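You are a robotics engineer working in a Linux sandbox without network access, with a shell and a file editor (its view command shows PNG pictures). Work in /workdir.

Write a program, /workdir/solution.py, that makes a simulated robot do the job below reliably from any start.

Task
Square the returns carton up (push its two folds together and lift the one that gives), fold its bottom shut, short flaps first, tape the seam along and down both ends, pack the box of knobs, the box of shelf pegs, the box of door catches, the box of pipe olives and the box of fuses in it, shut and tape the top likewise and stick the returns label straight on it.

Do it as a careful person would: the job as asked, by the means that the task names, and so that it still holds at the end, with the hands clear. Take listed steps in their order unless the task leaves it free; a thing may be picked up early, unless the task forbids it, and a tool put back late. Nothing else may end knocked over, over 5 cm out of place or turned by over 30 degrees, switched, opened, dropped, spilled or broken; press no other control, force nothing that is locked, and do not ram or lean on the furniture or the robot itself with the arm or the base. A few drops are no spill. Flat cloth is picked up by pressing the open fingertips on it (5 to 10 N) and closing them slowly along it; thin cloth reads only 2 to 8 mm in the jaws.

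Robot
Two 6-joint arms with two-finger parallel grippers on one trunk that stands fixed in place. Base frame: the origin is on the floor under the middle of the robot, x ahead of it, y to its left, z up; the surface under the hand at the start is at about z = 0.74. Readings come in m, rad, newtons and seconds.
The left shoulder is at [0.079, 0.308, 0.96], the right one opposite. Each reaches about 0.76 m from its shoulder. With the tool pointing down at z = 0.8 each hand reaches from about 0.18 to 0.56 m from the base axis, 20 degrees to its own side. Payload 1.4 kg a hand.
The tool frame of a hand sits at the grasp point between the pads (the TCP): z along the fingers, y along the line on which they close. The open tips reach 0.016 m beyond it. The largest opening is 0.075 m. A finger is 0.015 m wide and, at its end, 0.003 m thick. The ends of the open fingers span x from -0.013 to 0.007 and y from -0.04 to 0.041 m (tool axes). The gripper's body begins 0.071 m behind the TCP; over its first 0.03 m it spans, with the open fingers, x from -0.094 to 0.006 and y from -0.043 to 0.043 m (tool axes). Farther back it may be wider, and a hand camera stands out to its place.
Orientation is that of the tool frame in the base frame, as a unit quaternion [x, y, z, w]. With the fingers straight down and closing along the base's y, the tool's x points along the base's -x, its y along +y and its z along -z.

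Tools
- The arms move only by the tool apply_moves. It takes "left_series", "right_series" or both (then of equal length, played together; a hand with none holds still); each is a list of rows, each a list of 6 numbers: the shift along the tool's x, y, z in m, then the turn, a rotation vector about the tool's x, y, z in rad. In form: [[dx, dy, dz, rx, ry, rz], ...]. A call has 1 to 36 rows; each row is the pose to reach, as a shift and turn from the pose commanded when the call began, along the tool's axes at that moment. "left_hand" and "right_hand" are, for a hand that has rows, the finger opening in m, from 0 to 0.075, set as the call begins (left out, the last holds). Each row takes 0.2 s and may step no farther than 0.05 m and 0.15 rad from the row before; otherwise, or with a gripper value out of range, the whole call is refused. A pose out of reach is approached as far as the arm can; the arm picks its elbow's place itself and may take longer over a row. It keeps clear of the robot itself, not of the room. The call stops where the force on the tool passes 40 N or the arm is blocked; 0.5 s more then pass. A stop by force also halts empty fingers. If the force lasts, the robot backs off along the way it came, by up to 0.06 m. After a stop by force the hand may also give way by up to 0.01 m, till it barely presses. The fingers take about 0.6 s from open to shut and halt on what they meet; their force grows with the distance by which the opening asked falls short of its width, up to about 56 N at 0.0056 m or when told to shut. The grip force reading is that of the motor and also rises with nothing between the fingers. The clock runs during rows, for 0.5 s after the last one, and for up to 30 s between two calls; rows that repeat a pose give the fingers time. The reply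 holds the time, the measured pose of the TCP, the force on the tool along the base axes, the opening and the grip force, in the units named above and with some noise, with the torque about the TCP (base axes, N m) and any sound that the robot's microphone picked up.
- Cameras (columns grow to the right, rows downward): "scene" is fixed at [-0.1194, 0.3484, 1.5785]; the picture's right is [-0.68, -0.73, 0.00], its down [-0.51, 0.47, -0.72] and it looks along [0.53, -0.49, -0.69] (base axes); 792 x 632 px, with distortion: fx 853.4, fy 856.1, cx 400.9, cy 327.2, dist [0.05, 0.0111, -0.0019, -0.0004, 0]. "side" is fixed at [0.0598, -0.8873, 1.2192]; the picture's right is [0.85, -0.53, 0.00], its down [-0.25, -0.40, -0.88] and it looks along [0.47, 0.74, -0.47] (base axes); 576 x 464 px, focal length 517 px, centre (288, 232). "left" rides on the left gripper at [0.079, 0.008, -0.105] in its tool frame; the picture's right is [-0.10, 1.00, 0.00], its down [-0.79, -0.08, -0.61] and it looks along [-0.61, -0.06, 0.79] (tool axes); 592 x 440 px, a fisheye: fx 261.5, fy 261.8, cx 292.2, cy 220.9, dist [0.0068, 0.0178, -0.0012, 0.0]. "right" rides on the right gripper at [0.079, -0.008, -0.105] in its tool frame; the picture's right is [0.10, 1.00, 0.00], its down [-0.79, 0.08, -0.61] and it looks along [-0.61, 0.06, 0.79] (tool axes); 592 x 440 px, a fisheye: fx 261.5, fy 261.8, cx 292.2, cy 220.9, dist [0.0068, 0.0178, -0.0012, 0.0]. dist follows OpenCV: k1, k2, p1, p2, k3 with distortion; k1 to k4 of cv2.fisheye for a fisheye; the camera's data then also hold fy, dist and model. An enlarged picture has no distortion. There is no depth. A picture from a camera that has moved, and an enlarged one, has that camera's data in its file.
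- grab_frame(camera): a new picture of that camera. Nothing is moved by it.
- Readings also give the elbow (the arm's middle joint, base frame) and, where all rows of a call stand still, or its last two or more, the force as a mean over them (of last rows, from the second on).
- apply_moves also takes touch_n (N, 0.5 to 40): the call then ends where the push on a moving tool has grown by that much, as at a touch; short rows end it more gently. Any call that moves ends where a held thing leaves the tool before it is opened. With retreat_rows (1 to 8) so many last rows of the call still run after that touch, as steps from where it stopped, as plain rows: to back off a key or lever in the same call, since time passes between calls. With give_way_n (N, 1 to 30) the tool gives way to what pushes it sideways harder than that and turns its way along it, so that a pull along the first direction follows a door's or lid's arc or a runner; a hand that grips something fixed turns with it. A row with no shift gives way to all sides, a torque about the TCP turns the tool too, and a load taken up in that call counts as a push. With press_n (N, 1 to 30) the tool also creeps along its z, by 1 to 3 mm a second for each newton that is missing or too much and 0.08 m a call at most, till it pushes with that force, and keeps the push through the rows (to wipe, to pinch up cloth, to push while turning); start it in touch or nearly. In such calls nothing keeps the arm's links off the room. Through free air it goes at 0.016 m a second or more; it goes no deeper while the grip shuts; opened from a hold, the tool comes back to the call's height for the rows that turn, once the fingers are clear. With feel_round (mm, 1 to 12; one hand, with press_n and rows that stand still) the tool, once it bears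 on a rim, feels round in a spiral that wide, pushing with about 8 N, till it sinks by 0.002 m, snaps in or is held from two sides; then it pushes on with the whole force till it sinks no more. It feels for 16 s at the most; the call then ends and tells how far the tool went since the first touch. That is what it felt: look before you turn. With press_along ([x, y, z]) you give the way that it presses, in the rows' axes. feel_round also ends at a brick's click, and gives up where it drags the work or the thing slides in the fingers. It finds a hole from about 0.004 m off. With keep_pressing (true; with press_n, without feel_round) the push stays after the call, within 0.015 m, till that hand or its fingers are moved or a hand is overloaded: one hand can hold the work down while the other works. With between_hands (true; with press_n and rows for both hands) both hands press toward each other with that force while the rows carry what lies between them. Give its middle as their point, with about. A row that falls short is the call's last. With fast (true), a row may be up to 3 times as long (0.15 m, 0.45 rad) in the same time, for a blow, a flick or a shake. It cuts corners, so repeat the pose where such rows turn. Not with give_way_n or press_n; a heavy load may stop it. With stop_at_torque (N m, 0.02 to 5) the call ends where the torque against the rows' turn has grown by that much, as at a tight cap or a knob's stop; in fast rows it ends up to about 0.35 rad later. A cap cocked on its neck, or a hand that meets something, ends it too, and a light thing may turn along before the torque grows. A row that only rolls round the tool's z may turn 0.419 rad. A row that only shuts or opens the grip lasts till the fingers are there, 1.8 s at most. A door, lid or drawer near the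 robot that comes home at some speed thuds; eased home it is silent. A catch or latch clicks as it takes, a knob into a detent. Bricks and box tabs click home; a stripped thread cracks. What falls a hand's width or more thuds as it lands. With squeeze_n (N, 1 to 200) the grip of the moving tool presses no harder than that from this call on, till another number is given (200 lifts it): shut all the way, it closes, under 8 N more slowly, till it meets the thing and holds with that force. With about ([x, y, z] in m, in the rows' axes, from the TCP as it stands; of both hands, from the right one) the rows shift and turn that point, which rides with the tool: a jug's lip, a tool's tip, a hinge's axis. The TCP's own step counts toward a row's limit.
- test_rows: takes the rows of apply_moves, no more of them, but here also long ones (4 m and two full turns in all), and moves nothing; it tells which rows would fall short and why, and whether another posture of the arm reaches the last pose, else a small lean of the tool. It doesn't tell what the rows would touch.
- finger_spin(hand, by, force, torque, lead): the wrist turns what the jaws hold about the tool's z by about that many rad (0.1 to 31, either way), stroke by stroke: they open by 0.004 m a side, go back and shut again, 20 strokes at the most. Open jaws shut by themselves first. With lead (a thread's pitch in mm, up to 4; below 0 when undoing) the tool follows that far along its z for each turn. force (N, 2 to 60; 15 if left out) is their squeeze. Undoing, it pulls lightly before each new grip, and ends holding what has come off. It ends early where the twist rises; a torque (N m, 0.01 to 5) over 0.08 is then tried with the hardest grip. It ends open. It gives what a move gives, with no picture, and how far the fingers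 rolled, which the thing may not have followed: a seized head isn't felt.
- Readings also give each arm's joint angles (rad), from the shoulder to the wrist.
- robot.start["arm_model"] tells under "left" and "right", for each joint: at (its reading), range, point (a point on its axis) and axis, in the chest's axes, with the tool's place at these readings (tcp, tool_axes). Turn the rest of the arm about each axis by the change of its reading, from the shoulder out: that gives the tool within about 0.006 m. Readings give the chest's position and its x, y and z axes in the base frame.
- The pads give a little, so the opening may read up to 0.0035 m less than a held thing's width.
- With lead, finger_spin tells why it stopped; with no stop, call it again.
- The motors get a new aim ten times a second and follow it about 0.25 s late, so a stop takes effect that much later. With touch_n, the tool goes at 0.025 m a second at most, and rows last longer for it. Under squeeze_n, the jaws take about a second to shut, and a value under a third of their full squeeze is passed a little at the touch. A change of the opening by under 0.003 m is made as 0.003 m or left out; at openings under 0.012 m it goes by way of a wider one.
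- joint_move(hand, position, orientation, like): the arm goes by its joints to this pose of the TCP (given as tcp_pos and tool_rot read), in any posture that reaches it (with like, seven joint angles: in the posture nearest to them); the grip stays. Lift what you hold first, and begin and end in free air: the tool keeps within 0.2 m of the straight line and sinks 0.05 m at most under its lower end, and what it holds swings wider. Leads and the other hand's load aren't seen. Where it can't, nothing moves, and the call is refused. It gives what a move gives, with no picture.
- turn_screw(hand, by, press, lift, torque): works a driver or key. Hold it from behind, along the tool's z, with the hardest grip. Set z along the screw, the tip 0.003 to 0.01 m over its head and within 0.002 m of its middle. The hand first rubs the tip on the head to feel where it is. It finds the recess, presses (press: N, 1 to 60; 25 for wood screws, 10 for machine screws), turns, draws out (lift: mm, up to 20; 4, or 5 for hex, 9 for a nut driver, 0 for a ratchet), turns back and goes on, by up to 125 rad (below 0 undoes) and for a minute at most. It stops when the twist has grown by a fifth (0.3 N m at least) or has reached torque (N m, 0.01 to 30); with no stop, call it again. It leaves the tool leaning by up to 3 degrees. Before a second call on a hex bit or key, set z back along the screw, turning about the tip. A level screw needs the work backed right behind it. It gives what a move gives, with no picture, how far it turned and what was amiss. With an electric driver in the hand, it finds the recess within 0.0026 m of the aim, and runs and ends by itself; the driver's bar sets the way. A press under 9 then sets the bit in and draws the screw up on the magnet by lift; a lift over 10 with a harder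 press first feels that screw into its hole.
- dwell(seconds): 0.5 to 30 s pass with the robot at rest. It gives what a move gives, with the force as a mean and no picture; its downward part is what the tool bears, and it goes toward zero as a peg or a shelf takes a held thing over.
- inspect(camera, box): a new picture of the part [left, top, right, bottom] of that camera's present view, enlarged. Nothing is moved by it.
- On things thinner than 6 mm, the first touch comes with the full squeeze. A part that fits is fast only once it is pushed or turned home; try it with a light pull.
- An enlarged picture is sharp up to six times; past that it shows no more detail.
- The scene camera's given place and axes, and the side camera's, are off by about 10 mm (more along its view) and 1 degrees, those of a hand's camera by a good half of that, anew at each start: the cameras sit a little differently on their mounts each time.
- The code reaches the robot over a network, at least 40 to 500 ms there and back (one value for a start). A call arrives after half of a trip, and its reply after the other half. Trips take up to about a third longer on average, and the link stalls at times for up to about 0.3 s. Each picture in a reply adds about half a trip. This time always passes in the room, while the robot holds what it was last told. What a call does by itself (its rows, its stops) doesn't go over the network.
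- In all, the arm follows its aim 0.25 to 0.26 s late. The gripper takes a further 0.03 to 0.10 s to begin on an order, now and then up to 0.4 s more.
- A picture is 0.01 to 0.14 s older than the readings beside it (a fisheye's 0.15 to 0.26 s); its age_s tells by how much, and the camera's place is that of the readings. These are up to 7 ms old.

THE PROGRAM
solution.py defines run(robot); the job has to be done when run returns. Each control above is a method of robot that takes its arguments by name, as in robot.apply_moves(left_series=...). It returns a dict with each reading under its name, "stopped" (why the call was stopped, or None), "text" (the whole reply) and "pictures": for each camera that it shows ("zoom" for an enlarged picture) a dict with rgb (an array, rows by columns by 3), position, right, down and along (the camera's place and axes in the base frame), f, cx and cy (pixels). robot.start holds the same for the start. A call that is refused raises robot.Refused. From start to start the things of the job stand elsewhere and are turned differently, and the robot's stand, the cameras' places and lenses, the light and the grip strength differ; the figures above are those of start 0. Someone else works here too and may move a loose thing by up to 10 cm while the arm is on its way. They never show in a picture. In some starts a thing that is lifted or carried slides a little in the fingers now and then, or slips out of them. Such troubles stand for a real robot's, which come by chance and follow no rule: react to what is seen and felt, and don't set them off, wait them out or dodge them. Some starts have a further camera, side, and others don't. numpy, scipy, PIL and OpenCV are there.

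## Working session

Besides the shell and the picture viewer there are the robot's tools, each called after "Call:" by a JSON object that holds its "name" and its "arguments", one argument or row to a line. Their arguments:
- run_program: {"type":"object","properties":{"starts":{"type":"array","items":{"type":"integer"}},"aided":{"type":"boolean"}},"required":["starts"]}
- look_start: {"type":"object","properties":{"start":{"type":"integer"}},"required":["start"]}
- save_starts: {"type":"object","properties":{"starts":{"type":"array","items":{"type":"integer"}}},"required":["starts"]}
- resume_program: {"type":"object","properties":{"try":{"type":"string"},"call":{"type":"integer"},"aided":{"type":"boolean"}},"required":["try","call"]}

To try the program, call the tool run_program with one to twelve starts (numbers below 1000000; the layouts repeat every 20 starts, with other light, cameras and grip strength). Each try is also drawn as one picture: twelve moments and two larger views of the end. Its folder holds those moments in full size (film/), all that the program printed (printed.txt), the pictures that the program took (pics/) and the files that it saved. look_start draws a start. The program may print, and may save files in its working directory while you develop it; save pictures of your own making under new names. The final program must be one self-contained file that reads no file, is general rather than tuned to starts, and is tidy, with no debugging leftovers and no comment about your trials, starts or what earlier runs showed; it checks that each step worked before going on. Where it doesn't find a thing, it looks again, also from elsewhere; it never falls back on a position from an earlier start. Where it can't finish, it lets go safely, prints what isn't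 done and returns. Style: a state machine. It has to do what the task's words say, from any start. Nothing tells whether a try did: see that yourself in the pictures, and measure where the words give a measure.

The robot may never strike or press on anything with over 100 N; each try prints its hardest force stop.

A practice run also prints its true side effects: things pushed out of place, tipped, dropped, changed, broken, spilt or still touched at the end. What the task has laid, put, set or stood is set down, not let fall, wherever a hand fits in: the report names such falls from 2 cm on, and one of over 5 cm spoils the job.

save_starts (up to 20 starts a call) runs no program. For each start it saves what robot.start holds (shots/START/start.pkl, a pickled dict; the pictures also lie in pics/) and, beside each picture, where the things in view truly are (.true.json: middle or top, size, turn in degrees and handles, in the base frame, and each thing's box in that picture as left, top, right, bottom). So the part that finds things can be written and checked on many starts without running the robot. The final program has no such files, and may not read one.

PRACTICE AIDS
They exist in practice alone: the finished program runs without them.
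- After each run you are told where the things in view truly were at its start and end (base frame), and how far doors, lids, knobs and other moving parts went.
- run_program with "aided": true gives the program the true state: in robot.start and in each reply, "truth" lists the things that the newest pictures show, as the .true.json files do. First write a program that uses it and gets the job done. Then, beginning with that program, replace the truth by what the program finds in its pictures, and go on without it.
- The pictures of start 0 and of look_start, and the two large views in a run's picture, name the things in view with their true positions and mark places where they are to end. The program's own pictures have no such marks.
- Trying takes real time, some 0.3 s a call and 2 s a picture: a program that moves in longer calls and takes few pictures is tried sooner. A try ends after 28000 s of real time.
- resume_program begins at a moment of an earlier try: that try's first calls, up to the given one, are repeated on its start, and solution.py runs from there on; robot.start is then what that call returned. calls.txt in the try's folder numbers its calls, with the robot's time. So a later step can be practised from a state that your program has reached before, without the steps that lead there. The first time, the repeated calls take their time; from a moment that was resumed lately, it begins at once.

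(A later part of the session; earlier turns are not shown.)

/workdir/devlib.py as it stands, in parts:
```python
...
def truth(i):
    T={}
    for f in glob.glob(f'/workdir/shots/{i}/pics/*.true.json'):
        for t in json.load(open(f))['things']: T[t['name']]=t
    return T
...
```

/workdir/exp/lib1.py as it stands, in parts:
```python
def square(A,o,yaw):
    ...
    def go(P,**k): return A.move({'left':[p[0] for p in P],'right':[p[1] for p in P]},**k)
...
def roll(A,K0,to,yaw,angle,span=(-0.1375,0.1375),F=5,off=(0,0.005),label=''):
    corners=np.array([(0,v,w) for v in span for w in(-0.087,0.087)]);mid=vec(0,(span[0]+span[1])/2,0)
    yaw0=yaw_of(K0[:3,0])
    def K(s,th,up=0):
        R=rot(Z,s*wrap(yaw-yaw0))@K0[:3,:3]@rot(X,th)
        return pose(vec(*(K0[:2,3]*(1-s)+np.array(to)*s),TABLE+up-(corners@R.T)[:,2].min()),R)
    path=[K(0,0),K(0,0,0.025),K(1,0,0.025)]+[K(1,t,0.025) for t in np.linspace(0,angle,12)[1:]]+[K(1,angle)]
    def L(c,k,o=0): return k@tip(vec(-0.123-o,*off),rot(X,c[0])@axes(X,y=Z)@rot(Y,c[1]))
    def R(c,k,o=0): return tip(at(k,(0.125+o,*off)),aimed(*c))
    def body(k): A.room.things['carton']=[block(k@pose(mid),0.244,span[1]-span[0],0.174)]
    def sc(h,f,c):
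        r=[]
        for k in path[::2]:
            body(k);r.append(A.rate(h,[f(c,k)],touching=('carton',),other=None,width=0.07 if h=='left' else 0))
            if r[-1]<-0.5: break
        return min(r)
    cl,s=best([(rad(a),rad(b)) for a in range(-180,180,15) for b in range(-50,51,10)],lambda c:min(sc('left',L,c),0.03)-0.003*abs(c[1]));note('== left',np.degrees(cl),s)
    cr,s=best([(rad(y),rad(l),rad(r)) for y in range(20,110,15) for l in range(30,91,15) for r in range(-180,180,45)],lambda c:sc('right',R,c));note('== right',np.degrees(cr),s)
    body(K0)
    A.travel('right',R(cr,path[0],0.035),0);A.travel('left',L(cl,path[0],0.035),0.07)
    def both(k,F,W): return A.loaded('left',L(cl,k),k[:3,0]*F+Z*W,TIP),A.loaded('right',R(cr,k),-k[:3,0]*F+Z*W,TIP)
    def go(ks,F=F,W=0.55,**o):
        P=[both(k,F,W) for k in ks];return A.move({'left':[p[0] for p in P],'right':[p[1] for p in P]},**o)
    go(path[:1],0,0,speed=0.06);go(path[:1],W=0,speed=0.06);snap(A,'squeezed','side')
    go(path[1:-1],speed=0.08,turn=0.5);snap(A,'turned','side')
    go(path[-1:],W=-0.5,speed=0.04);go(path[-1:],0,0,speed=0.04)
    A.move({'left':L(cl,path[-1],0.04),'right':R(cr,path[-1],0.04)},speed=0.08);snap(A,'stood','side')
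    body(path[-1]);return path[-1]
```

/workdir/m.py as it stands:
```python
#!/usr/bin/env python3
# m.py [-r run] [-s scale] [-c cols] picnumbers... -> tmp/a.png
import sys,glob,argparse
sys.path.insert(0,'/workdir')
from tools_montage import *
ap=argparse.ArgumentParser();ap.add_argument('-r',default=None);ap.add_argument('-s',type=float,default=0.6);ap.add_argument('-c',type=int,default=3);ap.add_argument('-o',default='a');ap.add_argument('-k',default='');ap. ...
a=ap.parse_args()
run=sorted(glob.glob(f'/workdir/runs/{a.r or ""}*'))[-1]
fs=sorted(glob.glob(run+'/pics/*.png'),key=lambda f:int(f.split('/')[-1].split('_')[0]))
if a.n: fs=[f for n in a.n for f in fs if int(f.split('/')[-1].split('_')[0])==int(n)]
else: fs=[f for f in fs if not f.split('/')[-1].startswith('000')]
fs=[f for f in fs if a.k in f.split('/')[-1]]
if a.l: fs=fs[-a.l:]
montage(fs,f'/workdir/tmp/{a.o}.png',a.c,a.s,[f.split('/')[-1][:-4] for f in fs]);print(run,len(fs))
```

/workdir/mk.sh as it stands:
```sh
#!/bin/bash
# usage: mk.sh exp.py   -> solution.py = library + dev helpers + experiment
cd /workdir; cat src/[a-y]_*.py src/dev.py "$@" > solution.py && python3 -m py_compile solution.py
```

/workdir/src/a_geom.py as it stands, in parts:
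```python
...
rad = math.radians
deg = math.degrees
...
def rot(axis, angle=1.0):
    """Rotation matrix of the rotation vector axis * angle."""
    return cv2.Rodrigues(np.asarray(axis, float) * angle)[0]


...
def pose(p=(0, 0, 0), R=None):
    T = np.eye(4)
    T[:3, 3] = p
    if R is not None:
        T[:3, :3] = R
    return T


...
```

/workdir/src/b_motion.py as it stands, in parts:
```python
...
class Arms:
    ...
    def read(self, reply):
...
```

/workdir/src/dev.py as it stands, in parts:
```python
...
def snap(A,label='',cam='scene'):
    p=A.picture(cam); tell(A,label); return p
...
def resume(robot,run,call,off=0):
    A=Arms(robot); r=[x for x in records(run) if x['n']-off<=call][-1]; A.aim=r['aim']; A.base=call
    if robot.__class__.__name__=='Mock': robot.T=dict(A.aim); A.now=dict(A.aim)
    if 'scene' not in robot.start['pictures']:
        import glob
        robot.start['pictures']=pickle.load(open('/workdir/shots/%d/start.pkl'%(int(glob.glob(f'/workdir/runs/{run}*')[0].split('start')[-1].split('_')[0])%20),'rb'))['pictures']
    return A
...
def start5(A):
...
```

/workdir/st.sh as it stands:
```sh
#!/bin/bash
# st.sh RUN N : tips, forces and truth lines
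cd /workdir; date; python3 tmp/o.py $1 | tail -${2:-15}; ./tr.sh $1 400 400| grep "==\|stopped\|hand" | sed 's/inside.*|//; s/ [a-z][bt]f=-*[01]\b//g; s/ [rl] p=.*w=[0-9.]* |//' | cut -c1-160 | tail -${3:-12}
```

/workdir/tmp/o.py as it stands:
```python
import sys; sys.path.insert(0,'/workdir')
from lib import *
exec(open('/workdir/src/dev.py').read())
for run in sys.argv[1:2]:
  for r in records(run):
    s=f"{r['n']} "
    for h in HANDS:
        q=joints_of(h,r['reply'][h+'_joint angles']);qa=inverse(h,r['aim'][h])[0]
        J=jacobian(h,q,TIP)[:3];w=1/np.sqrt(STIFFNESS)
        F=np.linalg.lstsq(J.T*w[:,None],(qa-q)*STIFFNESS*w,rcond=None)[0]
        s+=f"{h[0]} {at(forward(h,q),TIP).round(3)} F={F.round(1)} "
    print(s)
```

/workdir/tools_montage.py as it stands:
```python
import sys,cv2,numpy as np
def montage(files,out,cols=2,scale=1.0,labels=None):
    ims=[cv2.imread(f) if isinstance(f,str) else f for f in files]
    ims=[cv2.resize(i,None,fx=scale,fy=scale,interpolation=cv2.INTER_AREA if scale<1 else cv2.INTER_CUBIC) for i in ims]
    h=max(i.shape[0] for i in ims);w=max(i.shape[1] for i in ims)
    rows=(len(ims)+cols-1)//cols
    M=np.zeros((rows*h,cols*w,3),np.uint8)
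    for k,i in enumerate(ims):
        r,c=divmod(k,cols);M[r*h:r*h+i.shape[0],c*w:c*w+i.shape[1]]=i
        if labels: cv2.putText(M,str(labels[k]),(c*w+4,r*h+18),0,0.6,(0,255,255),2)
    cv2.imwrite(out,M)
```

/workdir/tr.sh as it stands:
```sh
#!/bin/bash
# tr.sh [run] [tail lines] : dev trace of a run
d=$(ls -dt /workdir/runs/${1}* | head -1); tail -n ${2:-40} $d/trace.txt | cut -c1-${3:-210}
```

Call:
{"name": "run_program", "arguments": {
  "starts": [5],
  "aided": true
}}

```text
start 5: the program ran to its end; ended at 66 s after 30 calls; force stops 0; side effects: rt carton back is still touched; rt carton back top is still touched; picture: runs/017_start5/film.png
truly, at the start (base frame, m): returns carton middle [0.425, -0.195, 0.742], turned -90.0 degrees; box of knobs middle [0.269, 0.078, 0.758], turned -95.0 degrees; returns carton inside top [0.38, -0.195, 0.828], turned -90.0 degrees; box of shelf pegs middle [0.381, 0.075, 0.755], turned -163.0 degrees; box of door catches middle [0.388, 0.18, 0.757], turned 10.0 degrees; box of pipe olives middle [0.635, -0.014, 0.756], turned 130.0 degrees; box of fuses middle [0.55, -0.007, 0.754], turned 2.0 degrees; returns label middle [0.53, 0.105, 0.815], turned -90.0 degrees; returns carton left bottom flap middle [0.335, -0.16, 0.749], turned to 0.0 degrees (shut 90.0, open 0.0); returns carton front bottom flap middle [0.331, -0.195, 0.742], turned to 0.0 degrees (shut 90.0, open 0.0); returns carton left wall middle [0.425, -0.16, 0.749], turned to 2.0 degrees (shut 90.0, open 0.0); returns carton back bottom flap middle [0.331, -0.365, 0.752], turned to 0.0 degrees (shut 90.0, open 0.0); returns carton right bottom flap middle [0.335, -0.4, 0.745], turned to -0.0 degrees (shut 90.0, open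 0.0); returns carton back wall middle [0.425, -0.365, 0.752], turned to 178.0 degrees (shut 90.0, open 0.0); returns carton left top flap middle [0.515, -0.16, 0.749], turned to 0.0 degrees (shut 90.0, open 0.0); returns carton front top flap middle [0.519, -0.195, 0.742], turned to 0.0 degrees (shut 90.0, open 0.0)
truly, at the end (base frame, m): returns carton middle [0.418, -0.155, 0.742], turned -76.0 degrees; box of knobs middle [0.269, 0.078, 0.758], turned -95.0 degrees; returns carton inside top [0.376, -0.165, 0.829], turned -76.0 degrees; box of shelf pegs middle [0.381, 0.075, 0.755], turned -163.0 degrees; box of door catches middle [0.388, 0.18, 0.757], turned 10.0 degrees; box of pipe olives middle [0.635, -0.014, 0.756], turned 130.0 degrees; box of fuses middle [0.551, 0.009, 0.754], turned -13.0 degrees; returns label middle [0.53, 0.105, 0.815], turned -90.0 degrees; returns carton right wall middle [0.449, -0.273, 0.829], turned to 89.6 degrees (shut 90.0, open 0.0); returns carton back wall middle [0.42, -0.156, 0.916], turned to 90.5 degrees (shut 90.0, open 0.0); returns carton left wall middle [0.39, -0.037, 0.829], turned to 89.5 degrees (shut 90.0, open 0.0); returns carton back top flap middle [0.511, -0.133, 0.91], turned to 6.3 degrees (shut 90.0, open 0.0); returns carton left top flap middle [0.477, -0.016, 0.828], turned to 0.8 degrees (shut 90.0, open 0.0); returns carton right top flap middle [0.536, -0.251, 0.828], turned to -0.0 degrees (shut 90.0, open 0.0); returns carton right bottom flap middle [0.362, -0.295, 0.829], turned to -0.0 degrees (shut 90.0, open 0.0); returns carton back bottom flap middle [0.329, -0.178, 0.916], turned to 0.0 degrees (shut 90.0, open 0.0)
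truly, parts that move: returns carton left bottom flap turns from 90 (shut) to 0 (open) degrees: 0 at the start, 0 to 0 on the way, 0 at the end; returns carton front bottom flap turns from 90 (shut) to 0 (open) degrees: 0 at the start, 0 to 0 on the way, 0 at the end; returns carton left wall turns from 90 (shut) to 0 (open) degrees: 2 at the start, 2 to 133.3 on the way, 89.5 at the end; returns carton back bottom flap turns from 90 (shut) to 0 (open) degrees: 0 at the start, 0 to 0 on the way, 0 at the end; returns carton right bottom flap turns from 90 (shut) to 0 (open) degrees: -0 at the start, -0 to -0 on the way, -0 at the end; returns carton back wall turns from 90 (shut) to 0 (open) degrees: 178 at the start, 46.7 to 178 on the way, 90.5 at the end; returns carton left top flap turns from 90 (shut) to 0 (open) degrees: 0 at the start, 0 to 0.8 on the way, 0.8 at the end; returns carton front top flap turns from 90 (shut) to 0 (open) degrees: 0 at the start, 0 to 0.1 on the way, 0.1 at the end
```

```bash
cd /workdir; ./st.sh 017 14; ./m.py -r 017 -s 0.65 -c 4 -k side -l 4
```

```text
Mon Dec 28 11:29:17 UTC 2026
8 l [ 0.423 -0.073  0.749] F=[  2.9 -13.7  -7.5] r [ 0.43  -0.333  0.904] F=[ 0.   2.5 -9.2] 
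10 l [0.423 0.055 0.874] F=[-0.9  2.   2.4] r [ 0.43  -0.333  0.904] F=[ 0.1  2.5 -9.2] 
11 l [0.424 0.056 0.874] F=[-0.9  1.7  2.1] r [ 0.428 -0.233  0.828] F=[ 0.   0.7 -1.7] 
12 l [0.424 0.056 0.874] F=[-0.9  1.7  2.1] r [ 0.428 -0.233  0.827] F=[ 0.1  0.6 -1.7] 
14 l [0.423 0.056 0.874] F=[-0.8  1.6  2.1] r [ 0.428 -0.368  0.892] F=[-0.1  0.2  1.3] 
15 l [0.423 0.056 0.874] F=[-0.8  1.6  2.1] r [ 0.427 -0.398  0.928] F=[-0.1  1.   3. ] 
19 l [0.424 0.056 0.875] F=[-0.8  1.4  1.8] r [ 0.426 -0.348  0.834] F=[ 0.6  0.3 -0.6] 
20 l [ 0.423 -0.031  0.837] F=[ 0.9 -1.3 -1.6] r [ 0.426 -0.348  0.833] F=[ 0.5  0.2 -0.4] 
21 l [ 0.422 -0.06   0.833] F=[ 3.3 -5.6 -3.9] r [ 0.426 -0.319  0.827] F=[1.  2.6 0.6] 
22 l [ 0.423 -0.061  0.835] F=[ 2.9 -9.6 -3.4] r [ 0.426 -0.317  0.827] F=[0.5 6.7 0.8] 
24 l [ 0.43  -0.093  0.947] F=[-2.   1.8 -6.4] r [ 0.464 -0.311  0.914] F=[ 0.6  1.8 -1.9] 
26 l [ 0.432 -0.096  0.944] F=[ -2.1   2.  -11.2] r [ 0.472 -0.314  0.911] F=[-0.5  2.4 -6.8] 
27 l [ 0.433 -0.091  0.944] F=[ -2.9   4.5 -11.6] r [ 0.469 -0.322  0.887] F=[ 0.2  0.1 -1.8] 
28 l [ 0.425 -0.051  0.948] F=[ -4.1   5.1 -12.9] r [ 0.473 -0.359  0.881] F=[ 0.6 -0.8 -0.8] 
== arc 45 [7] carton [0.424, -0.186, 0.742] yaw -90.0 tilt 0  lw=38 rw=38 bw=142
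== arc 105 [9] carton [0.425, -0.187, 0.743] yaw -90.0 tilt 1  lw=84 rw=84 bw=96
== overbent [13] carton [0.424, -0.182, 0.742] yaw -89.0 tilt 0  rw=133 lw=133 bw=47
== free [16] carton [0.424, -0.182, 0.742] yaw -89.0 tilt 0  rw=86 lw=86 bw=94
== later [18] carton [0.424, -0.182, 0.742] yaw -89.0 tilt 0  rw=86 lw=86 bw=94
== left [-60.  30.] 0.02105045161809075
== right [  65.   60. -180.] 0.03911828698674288
== squeezed [23] carton [0.425, -0.179, 0.742] yaw -89.0 tilt 0  rw=85 lw=85 bw=95
== turned [25] carton [0.419, -0.155, 0.742] yaw -76.0 tilt 0  rw=77 bw=103 lw=77
== stood [29] carton [0.418, -0.155, 0.742] yaw -76.0 tilt 0  rw=90 bw=90 lw=90 btf=6
== stood [30] carton [0.418, -0.155, 0.742] yaw -76.0 tilt 0  rw=90 bw=90 lw=90 btf=6
/workdir/runs/017_start5 4
```

View /workdir/tmp/a.png

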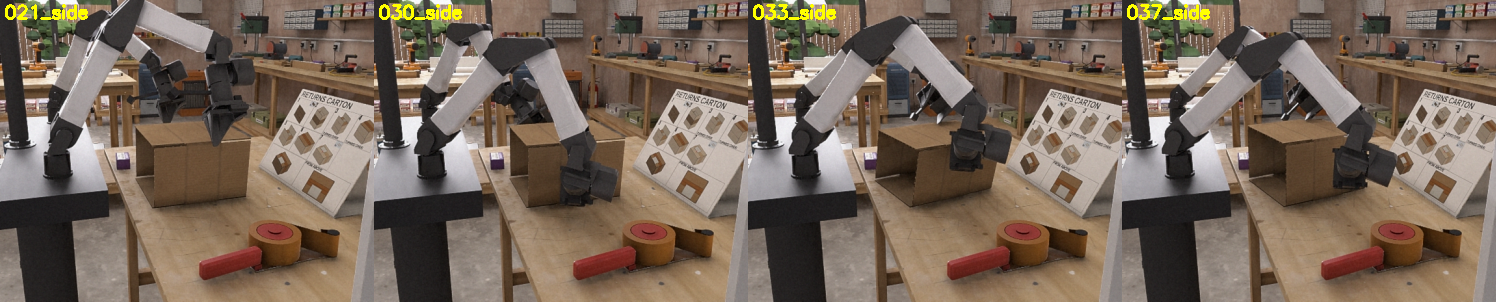

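```bash
cd /workdir
python3 - <<'E'
s=open('exp/lib1.py').read()
s=s.replace("""    go(path[1:-1],speed=0.08,turn=0.5);snap(A,'turned','side')
""","""    for i,j in((1,2),(2,3),(3,5),(5,7),(7,10),(10,14)):
        go(path[i:j],speed=0.08,turn=0.5);snap(A,'turned','left');c=A.truth.get('returns carton')
        if c and c['centre'][2]<0.745 and j>3: snap(A,'lost','side');return
""")
open('exp/lib1.py','w').write(s)
E
cat > exp/e13.py <<'E'
def run(robot):
    A=resume(robot,'017',18); start5(A)
    K=pose((0.424,-0.188,0.827),rot(Z,rad(-89)))
    roll(A,K,(0.44,-0.2),rad(-80),-math.pi/2)
E
./mk.sh exp/lib1.py exp/e13.py && python3 mock.py 5
```

```text
sim time 14.700000000000001 calls 12
```

Call:
{"name": "resume_program", "arguments": {
  "try": "017_start5",
  "call": 18,
  "aided": true
}}

```text
start 5: the program ran to its end; ended at 62 s after 14 calls; force stops 0; side effects: none; picture: runs/018_start5/film.png
truly, at the start (base frame, m): returns carton middle [0.425, -0.195, 0.742], turned -90.0 degrees; box of knobs middle [0.269, 0.078, 0.758], turned -95.0 degrees; returns carton inside top [0.38, -0.195, 0.828], turned -90.0 degrees; box of shelf pegs middle [0.381, 0.075, 0.755], turned -163.0 degrees; box of door catches middle [0.388, 0.18, 0.757], turned 10.0 degrees; box of pipe olives middle [0.635, -0.014, 0.756], turned 130.0 degrees; box of fuses middle [0.55, -0.007, 0.754], turned 2.0 degrees; returns label middle [0.53, 0.105, 0.815], turned -90.0 degrees; returns carton left bottom flap middle [0.335, -0.16, 0.749], turned to 0.0 degrees (shut 90.0, open 0.0); returns carton front bottom flap middle [0.331, -0.195, 0.742], turned to 0.0 degrees (shut 90.0, open 0.0); returns carton left wall middle [0.425, -0.16, 0.749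], turned to 2.0 degrees (shut 90.0, open 0.0); returns carton back bottom flap middle [0.331, -0.365, 0.752], turned to 0.0 degrees (shut 90.0, open 0.0); returns carton right bottom flap middle [0.335, -0.4, 0.745], turned to -0.0 degrees (shut 90.0, open 0.0); returns carton back wall middle [0.425, -0.365, 0.752], turned to 178.0 degrees (shut 90.0, open 0.0); returns carton left top flap middle [0.515, -0.16, 0.749], turned to 0.0 degrees (shut 90.0, open 0.0); returns carton front top flap middle [0.519, -0.195, 0.742], turned to 0.0 degrees (shut 90.0, open 0.0)
truly, at the end (base frame, m): returns carton middle [0.432, -0.151, 0.742], turned -85.0 degrees; box of knobs middle [0.269, 0.078, 0.758], turned -95.0 degrees; box of door catches middle [0.388, 0.18, 0.757], turned 10.0 degrees; returns carton right wall middle [0.444, -0.287, 0.827], turned to 80.0 degrees (shut 90.0, open 0.0); returns carton back wall middle [0.434, -0.18, 0.913], turned to 100.0 degrees (shut 90.0, open 0.0); returns carton left wall middle [0.422, -0.044, 0.828], turned to 80.0 degrees (shut 90.0, open 0.0); returns carton right top flap middle [0.534, -0.279, 0.827], turned to -0.0 degrees (shut 90.0, open 0.0); returns carton back bottom flap middle [0.341, -0.189, 0.913], turned to 0.0 degrees (shut 90.0, open 0.0); returns carton right bottom flap middle [0.354, -0.295, 0.827], turned to -0.0 degrees (shut 90.0, open 0.0); returns carton back top flap middle [0.528, -0.172, 0.913], turned to 0.4 degrees (shut 90.0, open 0.0); returns carton left bottom flap middle [0.333, -0.053, 0.828], turned to 0.0 degrees (shut 90.0, open 0.0); returns carton left top flap middle [0.512, -0.037, 0.828], turned to 0.3 degrees (shut 90.0, open 0.0); returns carton front bottom flap middle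 [0.338, -0.16, 0.742], turned to -0.0 degrees (shut 90.0, open 0.0); returns carton front top flap middle [0.525, -0.143, 0.742], turned to 0.0 degrees (shut 90.0, open 0.0); red tape gun middle [0.449, -0.616, 0.769], turned 10.0 degrees; carton leaflet middle [0.809, -0.28, 0.873], turned -90.0 degrees
truly, parts that move: returns carton left bottom flap turns from 90 (shut) to 0 (open) degrees: 0 at the start, 0 to 0 on the way, 0 at the end; returns carton front bottom flap turns from 90 (shut) to 0 (open) degrees: 0 at the start, 0 to 0 on the way, -0 at the end; returns carton left wall turns from 90 (shut) to 0 (open) degrees: 2 at the start, 2 to 133.3 on the way, 80 at the end; returns carton back bottom flap turns from 90 (shut) to 0 (open) degrees: 0 at the start, 0 to 0 on the way, 0 at the end; returns carton right bottom flap turns from 90 (shut) to 0 (open) degrees: -0 at the start, -0 to -0 on the way, -0 at the end; returns carton back wall turns from 90 (shut) to 0 (open) degrees: 178 at the start, 46.7 to 178 on the way, 100 at the end; returns carton left top flap turns from 90 (shut) to 0 (open) degrees: 0 at the start, 0 to 0.3 on the way, 0.3 at the end; returns carton front top flap turns from 90 (shut) to 0 (open) degrees: 0 at the start, 0 to 0.1 on the way, 0 at the end
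```

```bash
cd /workdir; ./st.sh 018 14; ./m.py -r 018 -s 0.65 -c 4 -l 4
```

```text
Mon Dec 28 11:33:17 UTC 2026
19 l [0.424 0.056 0.875] F=[-0.8  1.4  1.8] r [ 0.427 -0.349  0.833] F=[ 0.3  0.5 -0.4] 
20 l [ 0.423 -0.03   0.837] F=[ 1.1 -1.8 -1.8] r [ 0.427 -0.348  0.832] F=[ 0.3  0.3 -0.2] 
21 l [ 0.422 -0.06   0.834] F=[ 3.5 -5.8 -4.2] r [ 0.426 -0.319  0.828] F=[0.8 2.6 0.6] 
22 l [ 0.422 -0.062  0.834] F=[ 2.9 -9.6 -3.4] r [ 0.425 -0.317  0.826] F=[0.4 6.6 1. ] 
24 l [ 0.418 -0.073  0.861] F=[-0.5 -2.   1.6] r [ 0.423 -0.309  0.852] F=[-0.1  3.5  1.8] 
26 l [ 0.416 -0.096  0.875] F=[ 0.  -0.8  0.7] r [ 0.454 -0.313  0.857] F=[1.3 2.4 0. ] 
28 l [ 0.418 -0.096  0.905] F=[-1.3  1.9  2.5] r [ 0.455 -0.31   0.884] F=[-0.2  0.3  2.3] 
30 l [ 0.421 -0.098  0.942] F=[ 0.8 -0.9 -1. ] r [ 0.456 -0.309  0.909] F=[0.4 0.2 2.1] 
== left [-60.  30.] 0.021151822351936668
== right [  65.   60. -180.] 0.03911828698674288
== squeezed [23] carton [0.426, -0.178, 0.742] yaw -89.0 tilt 0  rw=84 lw=84 bw=96
== turned [25] carton [0.437, -0.164, 0.77] yaw -84.0 tilt 14  rw=61 lw=61 bw=119
== turned [27] carton [0.446, -0.163, 0.774] yaw -79.0 tilt 16  rw=51 lw=51 bw=129
== turned [29] carton [0.445, -0.162, 0.779] yaw -79.0 tilt 18  rw=54 lw=54 bw=126
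== turned [31] carton [0.432, -0.151, 0.742] yaw -85.0 tilt 0  rw=80 bw=100 lw=80
== lost [32] carton [0.432, -0.151, 0.742] yaw -85.0 tilt 0  rw=80 bw=100 lw=80
/workdir/runs/018_start5 4
```

View /workdir/tmp/a.png

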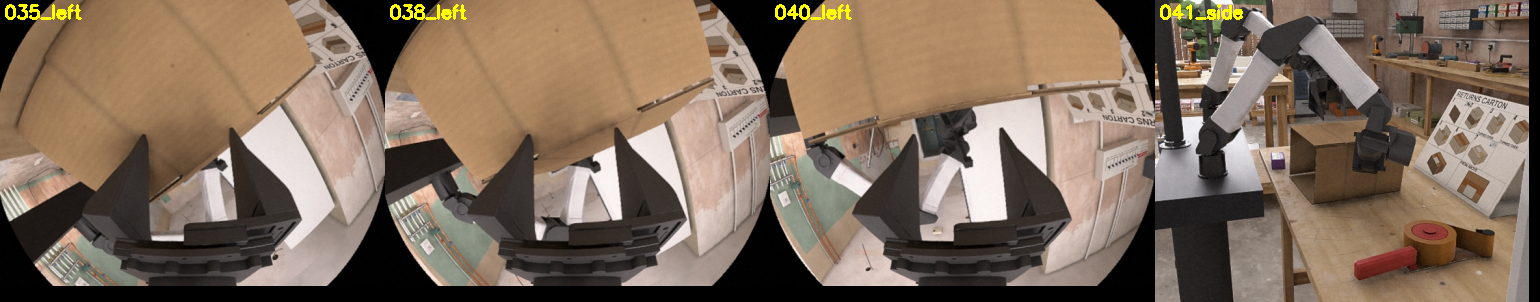

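```bash
cd /workdir && ls . src exp runs && wc -l src/*.py exp/*.py
```

```text
.:
__pycache__
devlib.py
exp
last.sh
lib.py
m.py
mk.sh
mock.py
pics
runs
shots
solution.py
src
st.sh
start0
tmp
tools_montage.py
tr.sh

exp:
e1.py
e10.py
e11.py
e12.py
e13.py
e2.py
e3.py
e4.py
e5.py
e6.py
e7.py
e8.py
e9.py
lib1.py

runs:
002_start3
003_start3
004_start5
005_start5
006_start5
007_start5
008_start5
009_start5
010_start5
011_start5
012_start25
012_start5
013_start5
014_start5
015_start5
016_start5
017_start5
018_start5

src:
a_geom.py
b_motion.py
c_room.py
d_gun.py
dev.py
  175 src/a_geom.py
  161 src/b_motion.py
  141 src/c_room.py
   21 src/d_gun.py
   53 src/dev.py
   35 exp/e1.py
   32 exp/e10.py
   32 exp/e11.py
    8 exp/e12.py
    4 exp/e13.py
   24 exp/e2.py
   24 exp/e3.py
   26 exp/e4.py
   21 exp/e5.py
    6 exp/e6.py
    9 exp/e7.py
   26 exp/e8.py
   15 exp/e9.py
   62 exp/lib1.py
  875 total
```

```bash
cd /workdir && cat src/a_geom.py src/b_motion.py
```

```text
import math
import pickle, re  # DEV

import cv2
import numpy as np
from scipy import ndimage, optimize
from scipy.spatial.transform import Rotation

# ----------------------------------------------------------------------------
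# Geometry. A pose is a 4x4 matrix in the base frame.
# ----------------------------------------------------------------------------
X, Y, Z = np.eye(3)
rad = math.radians
deg = math.degrees


def vec(*a):
    return np.array(a, float)


def unit(v):
    v = np.asarray(v, float)
    return v / (np.linalg.norm(v, axis=-1, keepdims=True) + 1e-12)


def norm(v):
    return float(np.linalg.norm(v))


def wrap(a):
    return (a + math.pi) % (2 * math.pi) - math.pi


def rot(axis, angle=1.0):
    """Rotation matrix of the rotation vector axis * angle."""
    return cv2.Rodrigues(np.asarray(axis, float) * angle)[0]


def rotvec(R):
    return Rotation.from_matrix(R).as_rotvec()


def pose(p=(0, 0, 0), R=None):
    T = np.eye(4)
    T[:3, 3] = p
    if R is not None:
        T[:3, :3] = R
    return T


def inv(T):
    return pose(-T[:3, :3].T @ T[:3, 3], T[:3, :3].T)


def at(T, p):
    """Points given in the frame T, in T's parent frame."""
    return np.asarray(p, float) @ T[:3, :3].T + T[:3, 3]


def shifted(T, d):
    return pose(T[:3, 3] + d, T[:3, :3])


def turned(T, point, axis, angle):
    R = rot(axis, angle)
    return pose(point + R @ (T[:3, 3] - point), R @ T[:3, :3])


def between(A, B, s):
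    turn = rotvec(A[:3, :3].T @ B[:3, :3])
    return pose(A[:3, 3] + s * (B[:3, 3] - A[:3, 3]), A[:3, :3] @ rot(turn, s))


def gap(A, B):
    """Distance and angle between two poses."""
    c = (np.sum(A[:3, :3] * B[:3, :3]) - 1) / 2
    return norm(A[:3, 3] - B[:3, 3]), math.acos(min(1.0, max(-1.0, c)))


def axes(z, x=None, y=None):
    """Tool axes with the fingers along z and x (or y) as near as can be to the one given."""
    z = unit(z)
    if x is None:
        x = np.cross(y, z)
    y = unit(np.cross(z, x))
    return np.column_stack([np.cross(y, z), y, z])


def heading(yaw):
    return vec(math.cos(yaw), math.sin(yaw), 0)


def aimed(yaw, lean, roll=0.0):
    """Tool axes that point down, lean out toward yaw and are rolled about the fingers."""
    return rot(Z, yaw) @ rot(Y, math.pi - lean) @ rot(Z, roll)


def yaw_of(v):
    return math.atan2(v[1], v[0])


# ----------------------------------------------------------------------------
# The arms' kinematics. Joints: yaw, shoulder, elbow, wrist pitch, wrist yaw, roll,
# counted alike for both arms.
# ----------------------------------------------------------------------------
HANDS = ("left", "right")
SIDE = {"left": -1.0, "right": 1.0}
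OTHER = {"left": "right", "right": "left"}
SHOULDER = {"left": vec(0.06, 0.3, 0.96), "right": vec(0.06, -0.3, 0.96)}
SHOULDER_OUT, UPPER_ARM, FOREARM, FOREARM_BEND, WRIST_LINK = 0.02, 0.264, 0.2522, 0.2401, 0.074
WRIST_TO_TCP = vec(0.044, 0, 0.1663)
JOINT_LOW = vec(-2.58, -1.535, 0.30, -1.535, -1.535, -2.059)
JOINT_HIGH = vec(2.58, 2.059, 3.054, 1.535, 1.535, 2.059)
STIFFNESS = vec(80, 80, 80, 10, 10, 10)


def joints_of(hand, angles):
    s = SIDE[hand]
    return vec(s * angles[0], angles[1], angles[3], angles[4], s * (angles[5] - math.pi / 2), s * angles[6])


def skeleton(hand, q):
    """Shoulder, elbow, wrist pitch joint and wrist centre, and the tool's pose."""
    out = heading(q[0])

    def link(a):
        return out * math.sin(a) + Z * math.cos(a)

    shoulder = SHOULDER[hand] + SHOULDER_OUT * out
    elbow = shoulder + UPPER_ARM * link(q[1])
    wrist = elbow + FOREARM * link(q[1] + q[2] - FOREARM_BEND)
    pitch = q[1] + q[2] + q[3]
    centre = wrist + WRIST_LINK * link(pitch)
    R = rot(Z, q[0]) @ rot(Y, pitch) @ rot(X, q[4]) @ rot(Z, q[5])
    return np.array([shoulder, elbow, wrist, centre]), pose(centre + R @ WRIST_TO_TCP, R)


def forward(hand, q):
    return skeleton(hand, q)[1]


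def jacobian(hand, q, point=(0, 0, 0)):
    """Shift (rows 0-2) and turn (rows 3-5) of a point of the tool for each joint."""
    (shoulder, elbow, wrist, centre), T = skeleton(hand, q)
    across = heading(q[0] + math.pi / 2)
    turns = np.array([Z, across, across, across, T[:3, :3] @ rot(Z, -q[5])[:, 0], T[:3, 2]])
    arms = at(T, point) - np.array([SHOULDER[hand], shoulder, elbow, wrist, centre, centre])
    return np.vstack([np.cross(turns, arms).T, turns.T])


def inverse(hand, T):
    """Elbow-up joint angles for a tool pose, and how far (rad) they stay from their limits."""
    R = T[:3, :3]
    c = T[:3, 3] - R @ WRIST_TO_TCP - SHOULDER[hand]
    yaw = math.atan2(c[1], c[0])
    cy, sy = math.cos(yaw), math.sin(yaw)
    out, across = cy * R[0] + sy * R[1], cy * R[1] - sy * R[0]
    pitch = math.atan2(out[2], R[2, 2])
    if pitch < -0.5:
        pitch += 2 * math.pi
    side = math.asin(min(1.0, max(-1.0, -across[2])))
    roll = math.atan2(across[0], across[1])
    r = math.hypot(c[0], c[1]) - SHOULDER_OUT - WRIST_LINK * math.sin(pitch)
    h = c[2] - WRIST_LINK * math.cos(pitch)
    cos_bend = (r * r + h * h - UPPER_ARM ** 2 - FOREARM ** 2) / (2 * UPPER_ARM * FOREARM)
    bend = math.acos(min(1.0, max(-1.0, cos_bend)))
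    upper = math.atan2(r, h) - math.atan2(FOREARM * math.sin(bend), UPPER_ARM + FOREARM * math.cos(bend))
    q = vec(yaw, upper, bend + FOREARM_BEND, pitch - upper - bend - FOREARM_BEND, side, roll)
    margin = min((q - JOINT_LOW).min(), (JOINT_HIGH - q).min())
    return q, float(margin - 2 * max(0.0, cos_bend - 1))


def reach(hand, poses):
    """The least joint margin over some poses; below zero one of them is out of reach."""
    return min(inverse(hand, T)[1] for T in poses)


# ----------------------------------------------------------------------------
# Moving the arms.
# ----------------------------------------------------------------------------
OPEN = 0.075
ROW_TIME = 0.2


def note(*a):  # DEV
    with open("trace.txt", "a") as f:  # DEV
        print(*a, file=f)  # DEV


class Trouble(Exception):
    """A step did not work."""


class Arms:
    """Turns poses in the base frame into rows, and keeps the newest readings."""

    def __init__(self, robot):
        self.robot = robot
        self.now, self.joints, self.force, self.width = {}, {}, {}, {}
        self.read(robot.start)
        self.aim = dict(self.now)
        self.room = Room()
        self.held = {hand: NO_BALLS for hand in HANDS}
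        self.load = {hand: (0.0, vec(0, 0, 0)) for hand in HANDS}
        self.stopped = None

    def read(self, reply):
        self.reply = reply
        self.time = reply["time_s"]
        for hand in HANDS:
            R = Rotation.from_quat(reply[hand + "_tool_rot"]).as_matrix()
            self.now[hand] = pose(reply[hand + "_tcp_pos"], R)
            self.joints[hand] = joints_of(hand, reply[hand + "_joint angles"])
            self.force[hand] = np.array(reply.get(hand + "_mean force", reply[hand + "_force"]))
            self.width[hand] = reply[hand + "_gripper_width"]

    def move(self, paths, speed=0.2, turn=0.7, grip=None, hold=0, **options):
        """Takes each hand of paths through its poses, all in step. False if the move was stopped."""
        paths = {h: [p] if isinstance(p, np.ndarray) else list(p) for h, p in paths.items()}
        grip = dict(grip or {})
        for hand in grip:
            paths.setdefault(hand, [self.aim[hand]])
        count = max(len(p) for p in paths.values())
        paths = {h: [self.aim[h]] + p + p[-1:] * (count - len(p)) for h, p in paths.items()}
        step, swing = min(speed * ROW_TIME, 0.048), min(turn * ROW_TIME, 0.145)
        lengths = [max(max(d / step, a / swing) for d, a in (gap(p[i], p[i + 1]) for p in paths.values()))
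                   for i in range(count)]
        marks = np.concatenate([[0], np.cumsum(lengths)])
        corners = [i + 1 for i in range(count) if lengths[i] > 1 or i == count - 1 or lengths[i + 1] > 1]
        rows, begin = [], 0.0
        for end in marks[corners]:
            n = math.ceil(end - begin - 1e-6)
            for mark in np.linspace(begin, end, n + 1)[1:]:
                i = min(count - 1, max(0, int(np.searchsorted(marks, mark)) - 1))
                s = (mark - marks[i]) / max(lengths[i], 1e-9)
                rows.append({h: between(p[i], p[i + 1], min(s, 1.0)) for h, p in paths.items()})
            begin = end
        last = {h: p[-1] for h, p in paths.items()}
        rows += [last] * max(hold, 0 if rows else 1)
        while rows:
            n = 1
            while n < min(36, len(rows)) and all(gap(self.aim[h], T)[1] < 2.6 for h, T in rows[n].items()):
                n += 1
            if not self.play(rows[:n], grip, options):
                return False
            rows, grip = rows[n:], {}
        return True

    def play(self, rows, grip, options):
        call = dict(options)
        for hand in rows[0]:
            steps = [inv(self.aim[hand]) @ row[hand] for row in rows]
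            call[hand + "_series"] = [[round(float(v), 6) for v in (*S[:3, 3], *rotvec(S[:3, :3]))] for S in steps]
        for hand, width in grip.items():
            call[hand + "_hand"] = float(width)
        reply = self.robot.apply_moves(**call)
        self.read(reply)
        self.stopped = reply["stopped"]
        for hand, T in rows[-1].items():
            short = any(key.startswith(hand + " hand") for key in reply)
            self.aim[hand] = self.now[hand] if self.stopped or short or "press_n" in options else T
        self.trace(rows, reply)  # DEV
        return not self.stopped

    def trace(self, rows, reply):  # DEV
        s = f"[{self.calls()}] t={self.time:.1f}"  # DEV
        for h, T in rows[-1].items():  # DEV
            e = (self.now[h][:3, 3] - T[:3, 3]) * 1000  # DEV
            a = np.degrees(rotvec(self.now[h][:3, :3] @ T[:3, :3].T))  # DEV
            s += f" {h[0]} p={self.now[h][:3, 3].round(3)} e={e.round(0)} a={a.round(1)} F={self.force[h].round(0)} w={self.width[h] * 1000:.1f}"  # DEV
        s += "".join(f" | {k}: {v}" for k, v in reply.items() if v and not k.startswith(("left_", "right_", "chest", "text", "time_s", "pictures", "truth", "stops so", "stopped in")) and "joints allow" not in k)  # DEV
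        s = re.sub(r"stopped in row (\d+) \((\w+) hand\): (.{25})[^|]*", r"row \1 \3", s)  # DEV
        note("   ", s[:330])  # DEV
        with open("log.pkl", "ab") as f:  # DEV
            pickle.dump(dict(n=self.calls(), rows=rows, aim=dict(self.aim), reply={k: v for k, v in reply.items() if k != "pictures"}), f)  # DEV

    def calls(self):  # DEV
        return getattr(self.robot, "_n", 1) - 1 + getattr(self, "base", 0)  # DEV

    def loaded(self, hand, T, push=(0, 0, 0), point=(0, 0, 0)):
        """The pose to command so that the soft joints hold the tool at T while it pushes on the room."""
        q = inverse(hand, T)[0]
        weight, middle = self.load[hand]
        torques = jacobian(hand, q, point)[:3].T @ push + jacobian(hand, q, middle)[2] * weight
        return forward(hand, q + torques / STIFFNESS)

    def swing(self, targets, **options):
        """Goes to poses by way of the joints' straight line, which keeps within their limits."""
        paths = {}
        for hand, T in targets.items():
            q0, q1 = inverse(hand, self.aim[hand])[0], inverse(hand, T)[0]
            paths[hand] = [forward(hand, q0 + (q1 - q0) * s) for s in np.linspace(0, 1, 41)[1:-1]] + [T]
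        return self.move(paths, **options)

    def clearance(self, hand, Q, width=None, touching=(), other=True):
        """The least gap of each of some postures, with the other arm as it stands or in the pose given."""
        partner = OTHER[hand]
        if other is not None:
            q = self.joints[partner] if other is True else inverse(partner, other)[0]
            other = balls_of(partner, q, self.width[partner], self.held[partner])
        width = self.width[hand] if width is None else width
        return self.room.clearance(hand, Q, width, self.held[hand], other, touching)

    def rate(self, hand, poses, **how):
        """How well the arm can take these poses: about its least gap, in m, or below zero."""
        found = [inverse(hand, T) for T in poses]
        spare = min(margin for _, margin in found)
        if spare < 0.03:
            return spare - 1
        gaps = self.clearance(hand, np.array([q for q, _ in found]), **how)
        return min(gaps.min(), 0.1 * spare)

    def travel(self, hand, T, width=None, margin=0.025, speed=0.24):
        """Goes to a pose through free air, round whatever is in the way."""
        widest = max(self.width[hand], width or 0)
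        start, goal = inverse(hand, self.aim[hand])[0], inverse(hand, T)[0]
        for margin in (margin, margin / 2):
            way = route(start, goal, lambda Q: self.clearance(hand, Q, widest), margin)
            if way:
                break
        else:
            raise Trouble(f"the {hand} arm finds no free way")
        path = [self.loaded(hand, forward(hand, q)) for a, b in zip(way, way[1:]) for q in joint_line(a, b)[1:]]
        if not self.move({hand: path or T}, speed=speed, grip=None if width is None else {hand: width}):
            raise Trouble(f"the {hand} arm met something on its way")

    def grip(self, hand, width, rows=1, **options):
        return self.move({hand: self.aim[hand]}, grip={hand: width}, hold=rows, **options)

    def picture(self, camera, box=None):
        if box is None:
            reply = self.robot.grab_frame(camera=camera)
        else:
            reply = self.robot.inspect(camera=camera, box=[int(round(v)) for v in box])
        self.truth = {t["name"]: t for t in reply.get("truth", [])}  # DEV
        return next(iter(reply["pictures"].values()))
```

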